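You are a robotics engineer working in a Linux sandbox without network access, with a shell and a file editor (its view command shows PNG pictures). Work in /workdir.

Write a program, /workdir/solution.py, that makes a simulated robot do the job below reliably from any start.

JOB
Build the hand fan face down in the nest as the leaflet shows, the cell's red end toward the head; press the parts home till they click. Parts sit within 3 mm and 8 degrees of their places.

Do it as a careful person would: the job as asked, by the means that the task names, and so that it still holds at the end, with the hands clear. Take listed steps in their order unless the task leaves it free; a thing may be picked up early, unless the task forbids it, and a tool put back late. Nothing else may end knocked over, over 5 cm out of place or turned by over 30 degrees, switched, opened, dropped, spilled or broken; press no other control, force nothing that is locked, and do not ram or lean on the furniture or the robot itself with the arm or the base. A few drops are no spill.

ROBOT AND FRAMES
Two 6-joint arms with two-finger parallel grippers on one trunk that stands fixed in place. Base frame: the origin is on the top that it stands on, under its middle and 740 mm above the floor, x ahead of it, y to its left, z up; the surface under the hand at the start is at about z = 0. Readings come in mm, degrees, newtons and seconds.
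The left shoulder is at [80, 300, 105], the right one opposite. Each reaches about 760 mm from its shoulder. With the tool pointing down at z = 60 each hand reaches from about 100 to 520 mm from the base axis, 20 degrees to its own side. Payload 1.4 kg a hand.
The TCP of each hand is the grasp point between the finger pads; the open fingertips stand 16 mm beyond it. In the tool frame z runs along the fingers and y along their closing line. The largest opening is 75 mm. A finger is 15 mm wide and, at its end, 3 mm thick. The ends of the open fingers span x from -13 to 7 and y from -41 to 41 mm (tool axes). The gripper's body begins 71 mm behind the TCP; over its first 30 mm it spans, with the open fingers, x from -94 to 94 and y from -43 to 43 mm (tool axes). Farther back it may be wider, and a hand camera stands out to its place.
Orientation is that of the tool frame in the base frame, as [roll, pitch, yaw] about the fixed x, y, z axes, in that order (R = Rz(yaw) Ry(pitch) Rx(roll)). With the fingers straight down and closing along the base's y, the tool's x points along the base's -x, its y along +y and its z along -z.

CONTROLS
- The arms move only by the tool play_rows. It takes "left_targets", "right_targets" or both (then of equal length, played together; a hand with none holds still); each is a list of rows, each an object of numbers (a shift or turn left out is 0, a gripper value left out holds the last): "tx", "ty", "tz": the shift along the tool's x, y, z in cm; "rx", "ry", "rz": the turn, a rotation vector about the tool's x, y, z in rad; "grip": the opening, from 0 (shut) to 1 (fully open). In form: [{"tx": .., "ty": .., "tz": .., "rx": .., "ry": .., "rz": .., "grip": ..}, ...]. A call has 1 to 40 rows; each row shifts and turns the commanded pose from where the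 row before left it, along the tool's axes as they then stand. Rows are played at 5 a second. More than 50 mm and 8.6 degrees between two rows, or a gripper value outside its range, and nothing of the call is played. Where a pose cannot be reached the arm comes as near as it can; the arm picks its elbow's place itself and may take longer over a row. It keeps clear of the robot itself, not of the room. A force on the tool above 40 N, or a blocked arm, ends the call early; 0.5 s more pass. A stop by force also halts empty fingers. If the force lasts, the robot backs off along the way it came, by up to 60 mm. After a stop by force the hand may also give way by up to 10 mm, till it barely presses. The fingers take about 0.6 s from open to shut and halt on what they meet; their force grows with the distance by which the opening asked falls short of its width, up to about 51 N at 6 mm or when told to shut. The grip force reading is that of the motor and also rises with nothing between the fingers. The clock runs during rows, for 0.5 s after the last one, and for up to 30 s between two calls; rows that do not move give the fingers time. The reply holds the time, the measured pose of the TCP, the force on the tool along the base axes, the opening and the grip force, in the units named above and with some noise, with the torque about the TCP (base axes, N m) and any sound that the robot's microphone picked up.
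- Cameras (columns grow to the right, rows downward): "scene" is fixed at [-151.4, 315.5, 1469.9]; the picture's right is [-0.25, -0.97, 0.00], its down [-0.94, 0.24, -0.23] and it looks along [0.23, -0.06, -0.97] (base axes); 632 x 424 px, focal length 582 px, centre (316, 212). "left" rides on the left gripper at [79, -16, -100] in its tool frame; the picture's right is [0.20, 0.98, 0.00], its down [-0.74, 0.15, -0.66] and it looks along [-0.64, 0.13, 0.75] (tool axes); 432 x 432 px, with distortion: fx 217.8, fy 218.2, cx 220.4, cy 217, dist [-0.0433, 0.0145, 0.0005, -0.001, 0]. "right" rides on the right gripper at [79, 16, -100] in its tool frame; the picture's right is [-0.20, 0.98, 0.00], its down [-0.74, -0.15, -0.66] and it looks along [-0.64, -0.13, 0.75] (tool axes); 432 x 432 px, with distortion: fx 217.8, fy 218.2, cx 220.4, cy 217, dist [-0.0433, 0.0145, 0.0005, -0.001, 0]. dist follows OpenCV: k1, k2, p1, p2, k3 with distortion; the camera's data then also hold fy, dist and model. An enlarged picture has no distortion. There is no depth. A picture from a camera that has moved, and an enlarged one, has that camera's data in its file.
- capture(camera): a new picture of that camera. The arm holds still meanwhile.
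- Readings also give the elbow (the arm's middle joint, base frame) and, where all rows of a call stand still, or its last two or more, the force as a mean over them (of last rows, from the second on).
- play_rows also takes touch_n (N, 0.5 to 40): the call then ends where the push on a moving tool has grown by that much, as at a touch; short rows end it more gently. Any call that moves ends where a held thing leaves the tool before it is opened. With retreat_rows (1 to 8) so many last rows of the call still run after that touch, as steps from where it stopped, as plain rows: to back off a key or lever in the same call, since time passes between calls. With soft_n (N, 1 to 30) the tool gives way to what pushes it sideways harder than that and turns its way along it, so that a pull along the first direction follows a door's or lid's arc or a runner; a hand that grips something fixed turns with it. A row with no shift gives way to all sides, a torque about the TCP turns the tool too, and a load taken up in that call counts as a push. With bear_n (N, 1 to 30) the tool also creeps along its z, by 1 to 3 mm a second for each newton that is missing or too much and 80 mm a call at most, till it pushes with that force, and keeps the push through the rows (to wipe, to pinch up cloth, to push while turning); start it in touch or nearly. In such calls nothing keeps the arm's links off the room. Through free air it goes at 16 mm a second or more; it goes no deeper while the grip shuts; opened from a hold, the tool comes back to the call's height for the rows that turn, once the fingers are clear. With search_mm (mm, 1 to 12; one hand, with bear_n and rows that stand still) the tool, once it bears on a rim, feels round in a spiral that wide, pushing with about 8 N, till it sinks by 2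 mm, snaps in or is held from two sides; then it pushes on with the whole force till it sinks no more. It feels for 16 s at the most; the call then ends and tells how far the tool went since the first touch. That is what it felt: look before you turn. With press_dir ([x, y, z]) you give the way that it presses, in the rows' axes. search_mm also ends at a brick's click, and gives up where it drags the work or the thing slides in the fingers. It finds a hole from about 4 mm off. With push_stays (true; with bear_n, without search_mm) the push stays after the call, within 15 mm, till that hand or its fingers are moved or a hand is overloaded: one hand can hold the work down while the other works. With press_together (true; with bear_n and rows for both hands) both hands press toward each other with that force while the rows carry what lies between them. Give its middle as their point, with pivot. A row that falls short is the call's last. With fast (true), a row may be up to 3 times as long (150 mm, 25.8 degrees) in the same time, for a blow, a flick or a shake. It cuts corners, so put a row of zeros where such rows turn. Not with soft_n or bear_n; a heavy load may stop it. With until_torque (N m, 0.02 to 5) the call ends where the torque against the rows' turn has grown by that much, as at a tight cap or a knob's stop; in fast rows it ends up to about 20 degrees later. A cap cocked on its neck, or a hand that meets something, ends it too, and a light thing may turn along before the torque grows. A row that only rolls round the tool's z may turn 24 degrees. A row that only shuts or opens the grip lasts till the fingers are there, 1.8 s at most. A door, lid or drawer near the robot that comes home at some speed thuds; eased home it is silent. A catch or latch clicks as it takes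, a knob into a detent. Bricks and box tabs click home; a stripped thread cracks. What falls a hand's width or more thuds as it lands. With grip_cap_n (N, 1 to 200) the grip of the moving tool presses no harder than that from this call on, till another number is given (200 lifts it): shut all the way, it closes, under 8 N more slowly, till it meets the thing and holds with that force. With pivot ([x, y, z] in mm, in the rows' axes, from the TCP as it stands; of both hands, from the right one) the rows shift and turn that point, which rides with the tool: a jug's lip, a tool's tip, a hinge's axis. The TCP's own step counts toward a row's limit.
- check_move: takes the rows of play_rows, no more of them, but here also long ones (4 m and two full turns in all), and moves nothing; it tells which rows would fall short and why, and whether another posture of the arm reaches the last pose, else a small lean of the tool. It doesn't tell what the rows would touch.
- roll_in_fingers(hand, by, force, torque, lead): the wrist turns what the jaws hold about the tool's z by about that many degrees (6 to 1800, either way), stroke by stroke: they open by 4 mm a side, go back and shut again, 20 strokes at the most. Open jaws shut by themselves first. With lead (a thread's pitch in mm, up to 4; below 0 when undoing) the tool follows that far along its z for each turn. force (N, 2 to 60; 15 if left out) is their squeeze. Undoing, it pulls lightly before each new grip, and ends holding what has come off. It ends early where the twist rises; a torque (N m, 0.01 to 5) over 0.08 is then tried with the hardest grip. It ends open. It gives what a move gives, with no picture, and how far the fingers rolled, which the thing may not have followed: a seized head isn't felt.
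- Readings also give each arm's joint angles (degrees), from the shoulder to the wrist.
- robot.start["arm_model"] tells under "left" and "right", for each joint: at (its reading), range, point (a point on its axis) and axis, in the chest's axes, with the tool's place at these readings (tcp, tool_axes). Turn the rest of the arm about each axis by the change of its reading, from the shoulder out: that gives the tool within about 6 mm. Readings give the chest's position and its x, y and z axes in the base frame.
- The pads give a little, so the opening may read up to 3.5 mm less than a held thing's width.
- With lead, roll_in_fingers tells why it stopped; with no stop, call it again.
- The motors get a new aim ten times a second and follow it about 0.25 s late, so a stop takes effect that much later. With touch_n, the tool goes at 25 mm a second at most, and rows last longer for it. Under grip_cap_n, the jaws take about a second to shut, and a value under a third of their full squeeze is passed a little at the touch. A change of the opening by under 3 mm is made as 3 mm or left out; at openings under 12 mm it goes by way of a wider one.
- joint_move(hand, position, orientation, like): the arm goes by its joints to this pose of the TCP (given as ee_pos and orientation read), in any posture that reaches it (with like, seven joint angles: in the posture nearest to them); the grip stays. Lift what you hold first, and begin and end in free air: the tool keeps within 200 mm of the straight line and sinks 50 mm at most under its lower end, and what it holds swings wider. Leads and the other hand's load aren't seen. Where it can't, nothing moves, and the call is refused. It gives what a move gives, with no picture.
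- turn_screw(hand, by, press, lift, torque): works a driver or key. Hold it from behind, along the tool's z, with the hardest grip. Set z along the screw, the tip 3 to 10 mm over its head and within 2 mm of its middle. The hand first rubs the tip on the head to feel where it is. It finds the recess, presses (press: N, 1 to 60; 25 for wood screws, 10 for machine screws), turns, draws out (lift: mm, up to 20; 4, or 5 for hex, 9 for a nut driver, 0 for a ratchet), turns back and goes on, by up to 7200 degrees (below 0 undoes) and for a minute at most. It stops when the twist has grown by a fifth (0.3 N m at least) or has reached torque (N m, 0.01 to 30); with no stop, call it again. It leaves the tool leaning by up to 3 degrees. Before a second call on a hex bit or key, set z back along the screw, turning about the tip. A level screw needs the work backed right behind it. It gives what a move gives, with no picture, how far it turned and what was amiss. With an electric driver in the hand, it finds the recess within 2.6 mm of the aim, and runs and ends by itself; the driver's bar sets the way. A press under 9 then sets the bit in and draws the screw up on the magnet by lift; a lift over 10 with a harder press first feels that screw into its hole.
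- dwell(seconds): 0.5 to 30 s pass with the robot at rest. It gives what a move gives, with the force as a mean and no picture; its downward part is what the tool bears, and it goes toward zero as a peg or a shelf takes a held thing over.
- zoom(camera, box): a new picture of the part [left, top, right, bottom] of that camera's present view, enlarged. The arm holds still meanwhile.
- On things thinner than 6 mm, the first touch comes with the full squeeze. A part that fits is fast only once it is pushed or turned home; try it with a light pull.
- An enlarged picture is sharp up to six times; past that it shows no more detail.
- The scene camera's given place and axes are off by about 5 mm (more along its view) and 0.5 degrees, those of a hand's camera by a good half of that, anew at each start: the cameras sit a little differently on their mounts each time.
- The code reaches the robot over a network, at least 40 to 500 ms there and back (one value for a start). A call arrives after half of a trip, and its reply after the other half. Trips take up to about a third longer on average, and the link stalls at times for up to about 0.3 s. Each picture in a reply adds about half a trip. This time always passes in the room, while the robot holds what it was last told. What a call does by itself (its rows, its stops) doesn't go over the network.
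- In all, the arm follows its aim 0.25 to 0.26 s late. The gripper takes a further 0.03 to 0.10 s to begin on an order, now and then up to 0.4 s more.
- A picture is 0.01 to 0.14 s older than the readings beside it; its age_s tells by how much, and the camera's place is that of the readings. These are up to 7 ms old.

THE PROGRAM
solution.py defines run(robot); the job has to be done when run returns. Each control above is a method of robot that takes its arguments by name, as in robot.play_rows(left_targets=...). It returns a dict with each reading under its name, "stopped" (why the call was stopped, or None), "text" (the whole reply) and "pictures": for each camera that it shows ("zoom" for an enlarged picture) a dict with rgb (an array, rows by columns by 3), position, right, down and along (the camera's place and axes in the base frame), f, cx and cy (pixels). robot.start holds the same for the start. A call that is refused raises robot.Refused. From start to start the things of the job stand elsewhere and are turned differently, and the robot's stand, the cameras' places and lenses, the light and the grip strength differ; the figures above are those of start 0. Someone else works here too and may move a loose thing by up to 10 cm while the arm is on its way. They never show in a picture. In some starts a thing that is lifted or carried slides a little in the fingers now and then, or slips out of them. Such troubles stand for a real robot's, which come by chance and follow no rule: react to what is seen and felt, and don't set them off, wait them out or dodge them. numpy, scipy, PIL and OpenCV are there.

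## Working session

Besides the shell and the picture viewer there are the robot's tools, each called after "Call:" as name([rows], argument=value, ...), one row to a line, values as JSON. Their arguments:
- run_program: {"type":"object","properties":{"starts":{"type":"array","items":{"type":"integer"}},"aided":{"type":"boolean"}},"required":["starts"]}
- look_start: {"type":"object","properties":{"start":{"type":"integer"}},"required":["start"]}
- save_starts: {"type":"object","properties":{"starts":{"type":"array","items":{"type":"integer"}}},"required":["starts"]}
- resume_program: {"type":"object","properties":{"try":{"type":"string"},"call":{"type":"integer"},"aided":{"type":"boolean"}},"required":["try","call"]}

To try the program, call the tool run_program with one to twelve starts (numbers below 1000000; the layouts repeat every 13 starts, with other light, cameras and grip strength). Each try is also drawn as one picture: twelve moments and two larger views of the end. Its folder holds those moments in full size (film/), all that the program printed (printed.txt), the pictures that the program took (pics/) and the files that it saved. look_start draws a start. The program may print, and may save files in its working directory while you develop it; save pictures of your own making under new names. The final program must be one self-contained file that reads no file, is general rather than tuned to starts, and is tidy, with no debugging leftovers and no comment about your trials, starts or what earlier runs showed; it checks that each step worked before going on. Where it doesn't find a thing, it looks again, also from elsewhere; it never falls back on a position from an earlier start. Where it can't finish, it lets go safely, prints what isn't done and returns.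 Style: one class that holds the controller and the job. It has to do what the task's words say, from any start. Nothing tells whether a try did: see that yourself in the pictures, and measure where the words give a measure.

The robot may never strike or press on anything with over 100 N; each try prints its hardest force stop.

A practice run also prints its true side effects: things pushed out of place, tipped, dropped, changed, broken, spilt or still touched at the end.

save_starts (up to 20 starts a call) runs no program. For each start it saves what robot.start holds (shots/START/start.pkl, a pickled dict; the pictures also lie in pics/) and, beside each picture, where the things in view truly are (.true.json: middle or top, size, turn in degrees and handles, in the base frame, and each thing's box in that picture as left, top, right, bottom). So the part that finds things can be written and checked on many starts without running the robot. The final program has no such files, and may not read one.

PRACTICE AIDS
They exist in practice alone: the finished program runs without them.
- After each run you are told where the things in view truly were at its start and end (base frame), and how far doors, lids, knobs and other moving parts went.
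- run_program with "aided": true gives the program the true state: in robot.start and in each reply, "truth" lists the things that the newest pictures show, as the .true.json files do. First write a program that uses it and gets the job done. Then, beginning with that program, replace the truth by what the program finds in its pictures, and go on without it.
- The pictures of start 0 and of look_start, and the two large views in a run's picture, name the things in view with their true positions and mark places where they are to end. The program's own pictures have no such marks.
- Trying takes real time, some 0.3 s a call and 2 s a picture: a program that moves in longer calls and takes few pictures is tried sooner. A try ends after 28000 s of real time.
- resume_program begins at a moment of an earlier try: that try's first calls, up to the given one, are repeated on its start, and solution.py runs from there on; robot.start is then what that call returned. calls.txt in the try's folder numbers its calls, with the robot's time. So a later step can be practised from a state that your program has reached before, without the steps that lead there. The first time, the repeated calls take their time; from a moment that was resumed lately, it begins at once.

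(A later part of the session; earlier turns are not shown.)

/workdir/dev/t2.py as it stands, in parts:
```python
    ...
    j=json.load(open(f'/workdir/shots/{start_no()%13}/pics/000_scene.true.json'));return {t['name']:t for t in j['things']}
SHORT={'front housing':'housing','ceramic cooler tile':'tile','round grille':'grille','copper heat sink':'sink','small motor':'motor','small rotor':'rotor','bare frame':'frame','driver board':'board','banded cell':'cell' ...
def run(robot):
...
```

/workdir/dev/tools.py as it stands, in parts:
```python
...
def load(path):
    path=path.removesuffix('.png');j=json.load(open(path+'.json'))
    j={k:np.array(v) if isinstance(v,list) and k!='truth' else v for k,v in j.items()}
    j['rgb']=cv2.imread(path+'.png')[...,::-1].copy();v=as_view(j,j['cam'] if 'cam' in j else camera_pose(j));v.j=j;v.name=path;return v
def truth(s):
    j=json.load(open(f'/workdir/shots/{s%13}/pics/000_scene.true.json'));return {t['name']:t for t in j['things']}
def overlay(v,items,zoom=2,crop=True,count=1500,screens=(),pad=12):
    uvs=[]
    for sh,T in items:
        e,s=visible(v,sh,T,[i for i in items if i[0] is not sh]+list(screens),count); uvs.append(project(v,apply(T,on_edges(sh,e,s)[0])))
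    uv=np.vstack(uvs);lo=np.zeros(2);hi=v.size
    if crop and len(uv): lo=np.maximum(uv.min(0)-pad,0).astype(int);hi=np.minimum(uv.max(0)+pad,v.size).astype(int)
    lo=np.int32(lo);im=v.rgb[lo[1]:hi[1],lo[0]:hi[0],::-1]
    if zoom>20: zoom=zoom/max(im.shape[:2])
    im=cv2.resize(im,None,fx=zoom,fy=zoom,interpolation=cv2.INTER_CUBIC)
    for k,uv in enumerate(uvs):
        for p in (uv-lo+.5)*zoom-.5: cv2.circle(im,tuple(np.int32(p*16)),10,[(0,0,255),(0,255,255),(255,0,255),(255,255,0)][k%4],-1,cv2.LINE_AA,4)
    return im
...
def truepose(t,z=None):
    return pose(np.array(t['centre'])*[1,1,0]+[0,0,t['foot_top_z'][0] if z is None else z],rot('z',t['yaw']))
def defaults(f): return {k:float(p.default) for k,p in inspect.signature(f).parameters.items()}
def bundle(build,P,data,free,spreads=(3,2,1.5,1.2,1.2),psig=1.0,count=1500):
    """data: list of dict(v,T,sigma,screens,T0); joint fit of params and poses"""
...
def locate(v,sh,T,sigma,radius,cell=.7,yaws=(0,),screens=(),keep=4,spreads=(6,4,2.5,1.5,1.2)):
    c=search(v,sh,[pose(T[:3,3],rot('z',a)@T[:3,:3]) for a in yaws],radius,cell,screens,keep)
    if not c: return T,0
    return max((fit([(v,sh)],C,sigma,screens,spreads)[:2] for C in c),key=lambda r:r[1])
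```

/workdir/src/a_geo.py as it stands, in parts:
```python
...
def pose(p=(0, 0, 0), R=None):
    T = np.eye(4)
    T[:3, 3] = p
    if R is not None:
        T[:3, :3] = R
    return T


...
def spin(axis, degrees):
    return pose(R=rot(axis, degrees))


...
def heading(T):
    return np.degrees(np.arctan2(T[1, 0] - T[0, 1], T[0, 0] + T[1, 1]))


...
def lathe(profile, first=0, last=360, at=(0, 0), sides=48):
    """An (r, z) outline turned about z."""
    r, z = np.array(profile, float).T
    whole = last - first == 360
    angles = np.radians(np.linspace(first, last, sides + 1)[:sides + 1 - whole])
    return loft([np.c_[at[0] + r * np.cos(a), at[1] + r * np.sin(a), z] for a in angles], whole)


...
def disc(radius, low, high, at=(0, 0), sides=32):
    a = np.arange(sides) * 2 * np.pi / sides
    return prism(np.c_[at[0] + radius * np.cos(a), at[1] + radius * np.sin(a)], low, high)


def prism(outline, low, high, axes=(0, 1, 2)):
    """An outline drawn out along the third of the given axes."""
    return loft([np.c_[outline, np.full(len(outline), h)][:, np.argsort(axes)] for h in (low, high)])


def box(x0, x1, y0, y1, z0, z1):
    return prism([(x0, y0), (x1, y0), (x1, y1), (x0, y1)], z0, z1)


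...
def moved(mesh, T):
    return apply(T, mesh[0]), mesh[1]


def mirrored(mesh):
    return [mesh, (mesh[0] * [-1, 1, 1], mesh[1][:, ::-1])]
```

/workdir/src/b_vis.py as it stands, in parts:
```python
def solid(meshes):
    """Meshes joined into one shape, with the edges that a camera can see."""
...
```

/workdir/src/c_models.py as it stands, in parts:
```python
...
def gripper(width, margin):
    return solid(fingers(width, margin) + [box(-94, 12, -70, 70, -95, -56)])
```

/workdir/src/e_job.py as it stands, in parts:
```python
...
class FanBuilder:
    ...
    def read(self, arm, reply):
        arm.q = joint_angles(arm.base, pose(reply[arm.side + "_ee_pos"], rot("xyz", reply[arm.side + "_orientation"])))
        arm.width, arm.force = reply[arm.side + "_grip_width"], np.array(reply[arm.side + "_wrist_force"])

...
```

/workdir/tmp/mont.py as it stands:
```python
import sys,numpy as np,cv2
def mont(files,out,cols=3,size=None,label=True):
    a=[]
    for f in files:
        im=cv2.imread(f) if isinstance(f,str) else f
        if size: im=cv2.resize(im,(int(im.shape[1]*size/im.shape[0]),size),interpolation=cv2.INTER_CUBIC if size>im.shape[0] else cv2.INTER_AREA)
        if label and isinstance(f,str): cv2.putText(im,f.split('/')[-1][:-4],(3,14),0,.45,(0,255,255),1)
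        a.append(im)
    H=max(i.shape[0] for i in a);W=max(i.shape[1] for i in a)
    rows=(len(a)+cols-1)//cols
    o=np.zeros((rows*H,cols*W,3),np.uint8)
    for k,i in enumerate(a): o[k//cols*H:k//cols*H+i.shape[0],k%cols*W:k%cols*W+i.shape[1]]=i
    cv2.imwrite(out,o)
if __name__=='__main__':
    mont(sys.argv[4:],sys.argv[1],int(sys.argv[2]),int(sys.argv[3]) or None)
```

View /workdir/tmp/a.png

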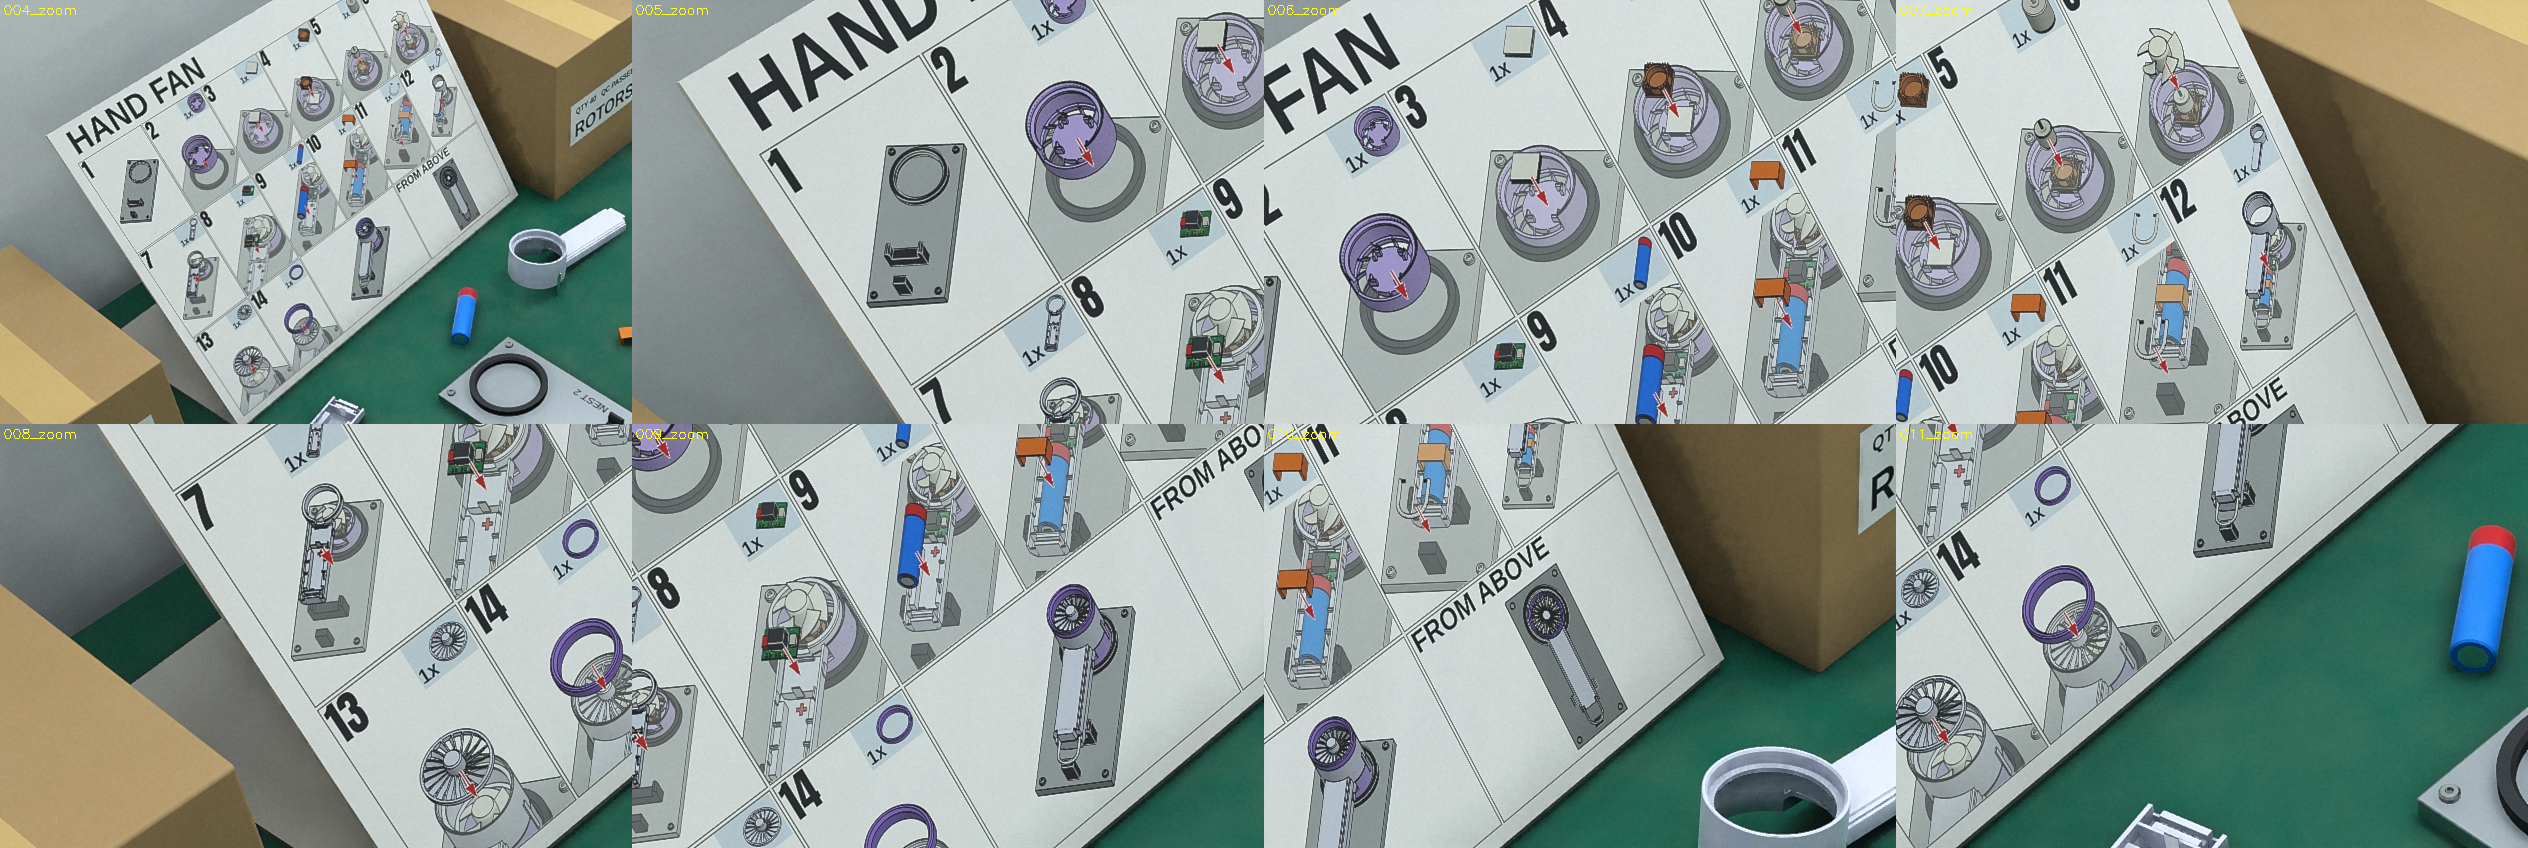

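View /workdir/tmp/b.png

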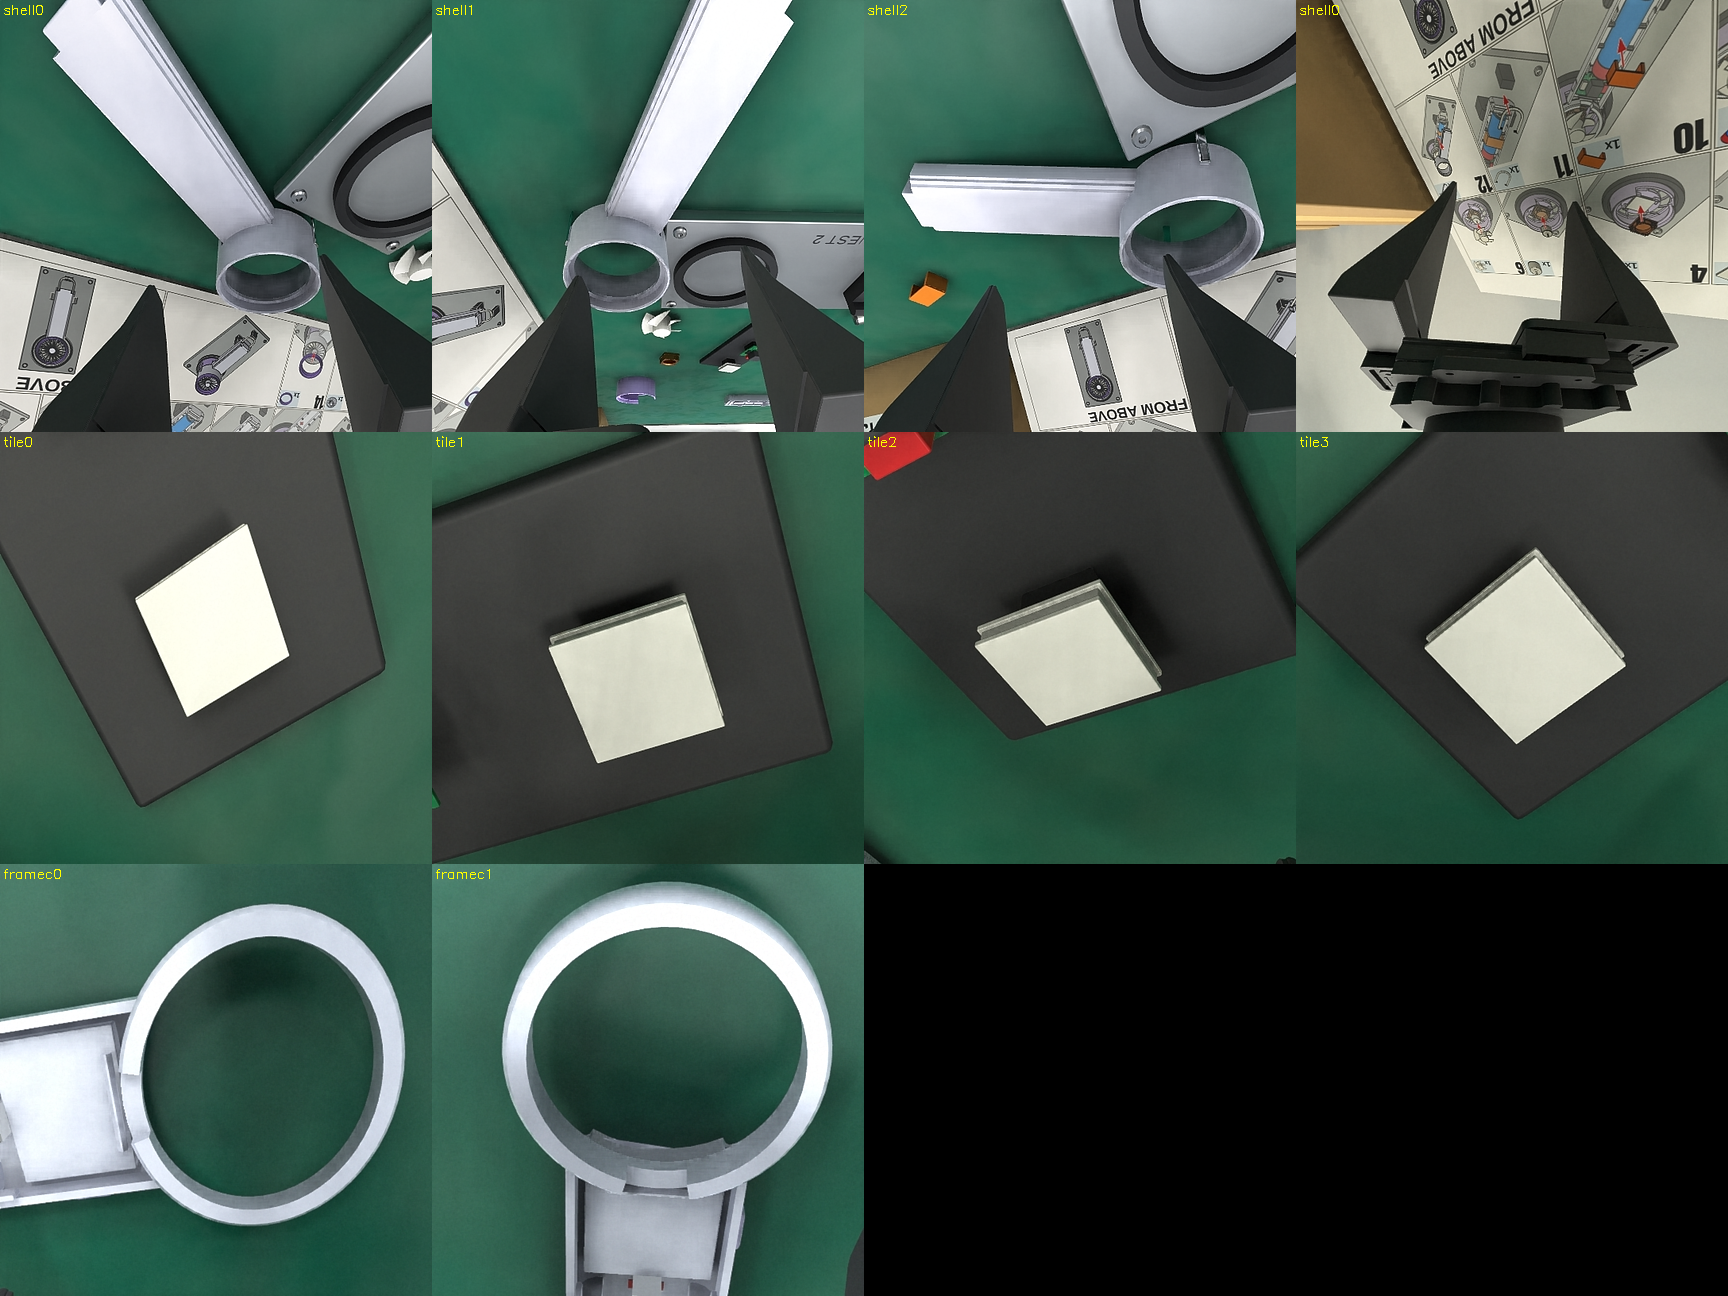

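```bash
cd /workdir
cat > dev/m.py <<'E'
exec(open('/workdir/dev/tools.py').read())
R9='runs/014_start9/my/';R11='runs/014_start11/my/'
def files(*pats): return [f for p in pats for f in sorted(glob.glob(p+'[0-9].png'))]
def screens_of(v): return [(gripper(float(v.j['w']),1.5),v.j['hand'])] if 'hand' in v.j else []
def gather(sh,groups,sigma=(3,3,1.2,.4,.4,4),radius=9,yaws=(0,),cell=.6):
    data=[]
    for pat,T0 in groups:
        for f in files(pat):
            v=load(f);v.screens=screens_of(v)
            T,q=locate(v,sh,T0,list(sigma),radius,cell,yaws,spreads=(8,6,4,2.5,1.5))
            data.append(dict(v=v,T=T,sigma=list(sigma),q=q))
    return data
def show(build,P,data,out='tmp/a.png',cols=3,size=560):
    sh=solid(build(**P));mont([overlay(d['v'],[(sh,d['T'])],size,count=1800) for d in data],out,cols)
def report(data):
    for d in data: print(d['v'].name[9:],d['T'][:3,3],'%.1f'%heading(d['T']),'%.2f'%d['q'])
def housing(R=29.5,H=26,ri=27.4,rw=24.7,hl=19.5,hn=16,an=38,rd=17.5,hd=3,hc=1,rc=1,p0=10.2,p1=11.5,p2=7,hp=8,hp2=9.5,pc=.7):
    a=270-an,270+an
    post=prism([(p2,p0),(p0,p0),(p0,p2),(p1,p2),(p1,p1),(p2,p1)][1:]+[(p2,p0)],hd,hp)
    return [lathe([(rw,0),(R-rc,0),(R,hc),(R,H),(ri,H),(ri,hl),(rw,hl)],a[1]-360,a[0],sides=40),
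            lathe([(rw,0),(R-rc,0),(R,hc),(R,hn),(rw,hn)],*a,sides=10),disc(rd,0,hd,sides=40),
            *[moved(post,spin('z',k*90)) for k in range(4)]]
def ring(R=29.5,H=11,ri=24.3,rt=27.3,hc=9,hb=0):
    return [lathe([(ri,hb),(R,hb),(R,hc),(rt,H),(ri,H)])]
def clamp(X=12.5,Y=7,H=12,xi=9.7,hi=9.7):
    return [box(-X,X,-Y,Y,hi,H),*mirrored(box(xi,X,-Y,Y,0,hi))]
def cell(R=9,y0=-32.5,y1=31.8,yb=20,c=.8):
    T=pose([0,0,9])@spin('x',-90)
    return [moved(lathe(p,sides=32),T) for p in([(.01,y0),(R-c,y0),(R,y0+c),(R,yb),(.01,yb)],[(.01,yb),(R,yb),(R,y1-c),(R-c,y1),(.01,y1)])]
def motor(R=7.5,hc=2.2,H=13,c=.8,ct=.5,rs=1,Hs=21):
    return [lathe([(.01,0),(R-c,0),(R,c),(R,hc),(.01,hc)],sides=32),lathe([(.01,hc),(R,hc),(R,H-ct),(R-ct,H),(.01,H)],sides=32),disc(rs,H,Hs,sides=20)]
E
cat > tmp/f1.py <<'E'
exec(open('dev/m.py').read())
P=defaults(housing);t=truth(9)
D=gather(solid(housing()),[(R9+'housing',truepose(t['front housing']))]);report(D)
P=bundle(housing,P,D,[k for k in P if k not in('hp2','pc')],(5,4,3,2,1.5,1.2,1.2),psig=1.5);report(D);show(housing,P,D)
E
time python3 tmp/f1.py
```

```text
start9/my/housing0 [357.13 272.42  -1.42] 115.4 0.39
start9/my/housing1 [357.9  274.13  -1.  ] 119.6 0.44
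start9/my/housing2 [358.27 274.53  -1.71] 115.0 0.48
start9/my/housing3 [357.07 273.48  -1.64] 115.2 0.46
start9/my/housing4 [357.55 274.97  -1.91] 117.5 0.44
start9/my/housing5 [356.56 271.99  -1.55] 116.7 0.45
R=29.71(±0.12), H=25.31(±0.11), ri=28.37(±0.11), rw=25.19(±0.10), hl=18.86(±0.09), hn=14.62(±0.09), an=38.59(±0.09), rd=17.92, hd=2.88(±0.10), hc=0.47, rc=1.00(±1.50), p0=10.39, p1=11.76, p2=7.22, hp=7.86(±0.09),
q [0.43 0.46 0.5  0.49 0.46 0.47]
start9/my/housing0 [357.32 272.03  -1.54] 115.7 0.43
start9/my/housing1 [358.15 274.36  -0.51] 119.4 0.46
start9/my/housing2 [358.7  274.53  -1.47] 115.6 0.50
start9/my/housing3 [357.3  273.09  -1.39] 115.4 0.49
start9/my/housing4 [358.09 275.26  -1.94] 117.5 0.46
start9/my/housing5 [356.67 271.37  -1.72] 115.1 0.47
real	0m2.111s
user	0m3.344s
sys	0m0.535s
```

View /workdir/tmp/a.png

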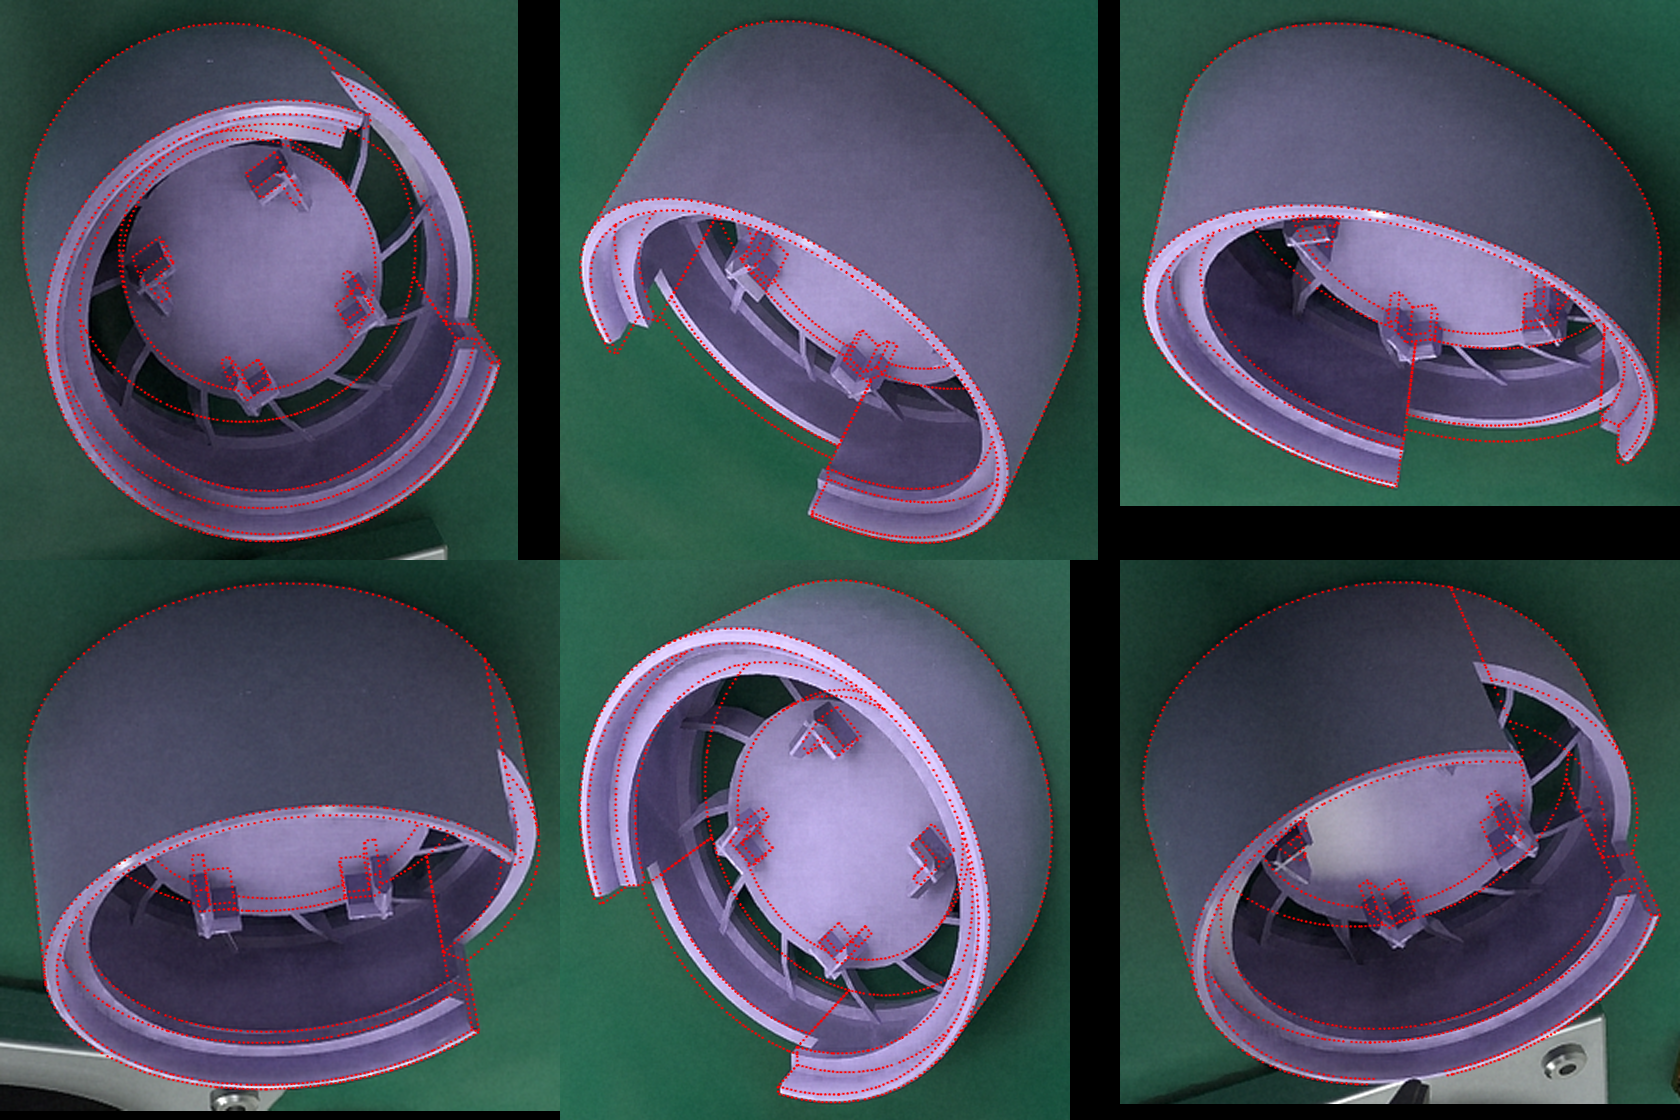

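```bash
cd /workdir && cat >> dev/m.py <<'E'
def housing(R=29.5,H=26,rt=28.3,hc=24.5,ri=27.3,rw=24.7,hl=19.5,hl0=17.5,hn=13.5,an=38.5,rd=17.9,hd=3,rb=25,hb=3,p0=10.4,p1=11.8,p2=7,hp=8,hp2=10.5,pc=11.4):
    a=270-an,270+an
    wall=prism([(p0,hd),(p1,hd),(p1,hp2),(pc,hp2),(p0,hp)],p2,p1,(0,2,1))
    foot=[(ri,hb),(rb,hb),(rb,0),(R,0)]
    return [lathe(foot+[(R,H),(rt,H),(ri,hc),(ri,hl),(rw,hl),(rw,hl0),(ri,hl0)],a[1]-360,a[0],sides=40),
            lathe(foot+[(R,hn),(ri,hn)],*a,sides=10),disc(rd,0,hd,sides=40),
            *[moved(m,spin('z',k*90)) for k in range(4) for m in mirrored(wall)]]
E
cat > tmp/f1.py <<'E'
exec(open('dev/m.py').read())
P=defaults(housing);t=truth(9)
D=gather(solid(housing()),[(R9+'housing',truepose(t['front housing']))]);report(D)
P=bundle(housing,P,D,[k for k in P if k not in('R',)],(5,4,3,2,1.5,1.2,1.2),psig=1.5);report(D)
sh=solid(housing(**P));mont([overlay(d['v'],[(sh,d['T'])],850,count=1800) for d in [D[0],D[1],D[3],D[4]]],'tmp/a.png',2)
E
time python3 tmp/f1.py
```

```text
start9/my/housing0 [357.04 272.83   1.29] 116.1 0.46
start9/my/housing1 [357.59 273.82  -0.33] 118.2 0.43
start9/my/housing2 [358.1  274.51  -0.98] 115.8 0.44
start9/my/housing3 [356.84 273.64  -1.31] 117.1 0.40
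start9/my/housing4 [357.17 274.87   0.93] 116.9 0.47
start9/my/housing5 [356.6  273.12   1.05] 115.1 0.40
H=24.77, rt=28.17, hc=24.33, ri=27.48, rw=24.40, hl=19.23, hl0=17.64, hn=11.80, an=39.80(±0.09), rd=17.93, hd=3.63, rb=25.30, hb=2.05, p0=10.34, p1=11.71, p2=6.99, hp=8.04(±0.11), hp2=10.03, pc=11.64,
q [0.51 0.51 0.52 0.49 0.5  0.47]
start9/my/housing0 [357.05 272.97   1.9 ] 116.1 0.51
start9/my/housing1 [357.57 273.76   0.42] 117.0 0.51
start9/my/housing2 [357.88 274.57  -0.53] 117.0 0.52
start9/my/housing3 [356.95 273.71  -0.46] 116.6 0.49
start9/my/housing4 [357.12 274.9    1.49] 116.8 0.50
start9/my/housing5 [356.53 273.05   1.34] 115.3 0.47
real	0m2.632s
user	0m4.304s
sys	0m0.666s
```

View /workdir/tmp/a.png

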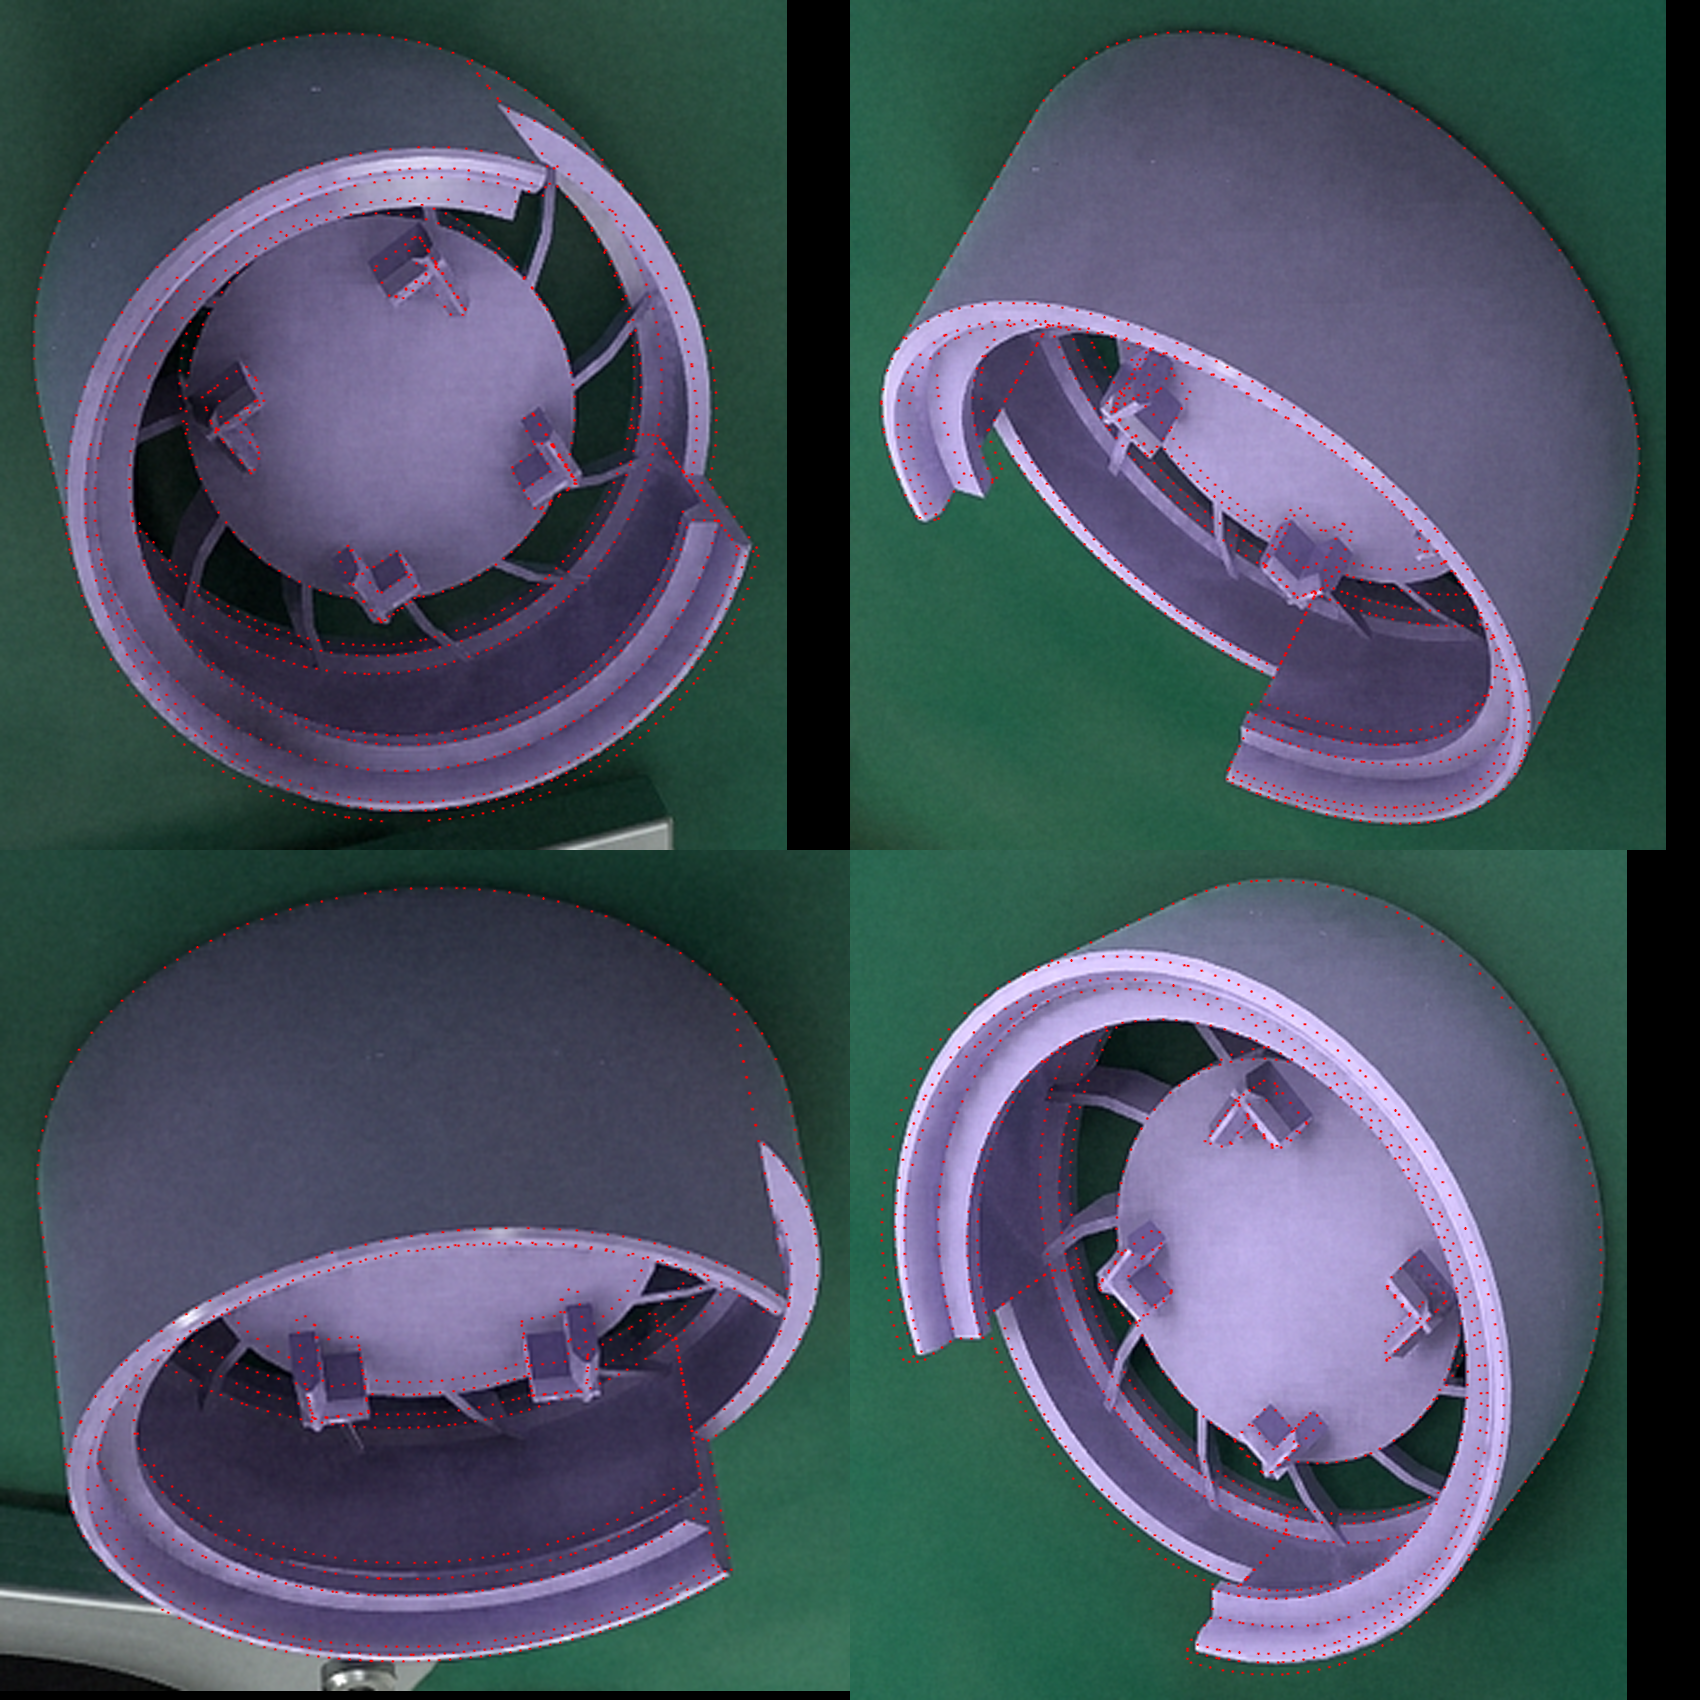

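```bash
cd /workdir && cat >> dev/m.py <<'E'
def hold(D,s=(.1,.1,.15,.1,.1,.5)):
    for d in D: d['T0']=d['T'].copy();d['sigma']=list(s)
E
sed -i 's/cv2.circle(im,tuple(np.int32(p\*16)),10,/cv2.circle(im,tuple(np.int32(p*16)),14,/' dev/tools.py
cat > tmp/f1.py <<'E'
exec(open('dev/m.py').read())
def outer(R=29.5,H=26,an=38.5,hn=12.5,rt=28.3):
    a=270-an,270+an
    return [lathe([(rt,0),(R,0),(R,H),(rt,H)],a[1]-360,a[0],sides=40),lathe([(27.4,0),(R,0),(R,hn),(27.4,hn)],*a,sides=10)]
t=truth(9)
D=gather(solid(outer()),[(R9+'housing',truepose(t['front housing'],-1.5))],sigma=(3,3,.6,.3,.3,3));report(D)
P=bundle(outer,defaults(outer),D,['H','an','hn','rt'],(5,4,3,2,1.5,1.2,1.2),psig=1);report(D);hold(D)
P=defaults(housing)|P|dict(hd=4.5,hp=8.5)
P=bundle(housing,P,D,[k for k in P if k not in('R','H')],(5,4,3,2,1.5,1.2,1.2),psig=1.5);report(D)
sh=solid(housing(**P));mont([overlay(d['v'],[(sh,d['T'])],700,count=1800) for d in [D[0],D[1],D[3],D[4]]],'tmp/a.png',2)
E
time python3 tmp/f1.py
```

```text
start9/my/housing0 [357.18 272.52  -1.33] 115.5 0.62
start9/my/housing1 [357.85 273.97  -0.68] 117.8 0.59
start9/my/housing2 [358.42 274.56  -1.8 ] 115.9 0.60
start9/my/housing3 [357.03 273.7   -1.65] 117.5 0.57
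start9/my/housing4 [357.5  275.    -1.66] 116.5 0.63
start9/my/housing5 [356.56 271.7   -2.08] 116.4 0.56
H=24.72, an=38.94, hn=11.62, rt=28.32,
q [0.6  0.61 0.63 0.6  0.61 0.59]
start9/my/housing0 [357.17 272.65  -0.06] 115.6 0.60
start9/my/housing1 [357.67 273.85   0.41] 117.4 0.61
start9/my/housing2 [358.01 274.58  -0.5 ] 116.2 0.63
start9/my/housing3 [356.97 273.72  -0.39] 116.3 0.60
start9/my/housing4 [357.49 275.01  -0.61] 116.7 0.61
start9/my/housing5 [356.6  272.05  -0.63] 115.7 0.59
rt=28.25(±1.47), hc=24.56, ri=27.56, rw=24.44, hl=20.85, hl0=19.09, hn=11.55, an=39.81, rd=18.05, hd=5.02, rb=25.37, hb=3.66, p0=10.38, p1=11.78, p2=7.00, hp=9.41, hp2=10.69, pc=11.77,
q [0.57 0.65 0.62 0.58 0.63 0.54]
start9/my/housing0 [357.17 272.62  -0.06] 116.4 0.57
start9/my/housing1 [357.66 273.85   0.43] 116.9 0.65
start9/my/housing2 [357.98 274.62  -0.5 ] 116.8 0.62
start9/my/housing3 [356.99 273.77  -0.4 ] 116.6 0.58
start9/my/housing4 [357.47 275.03  -0.6 ] 116.9 0.63
start9/my/housing5 [356.59 272.07  -0.68] 116.2 0.54
real	0m3.105s
user	0m5.488s
sys	0m0.462s
```

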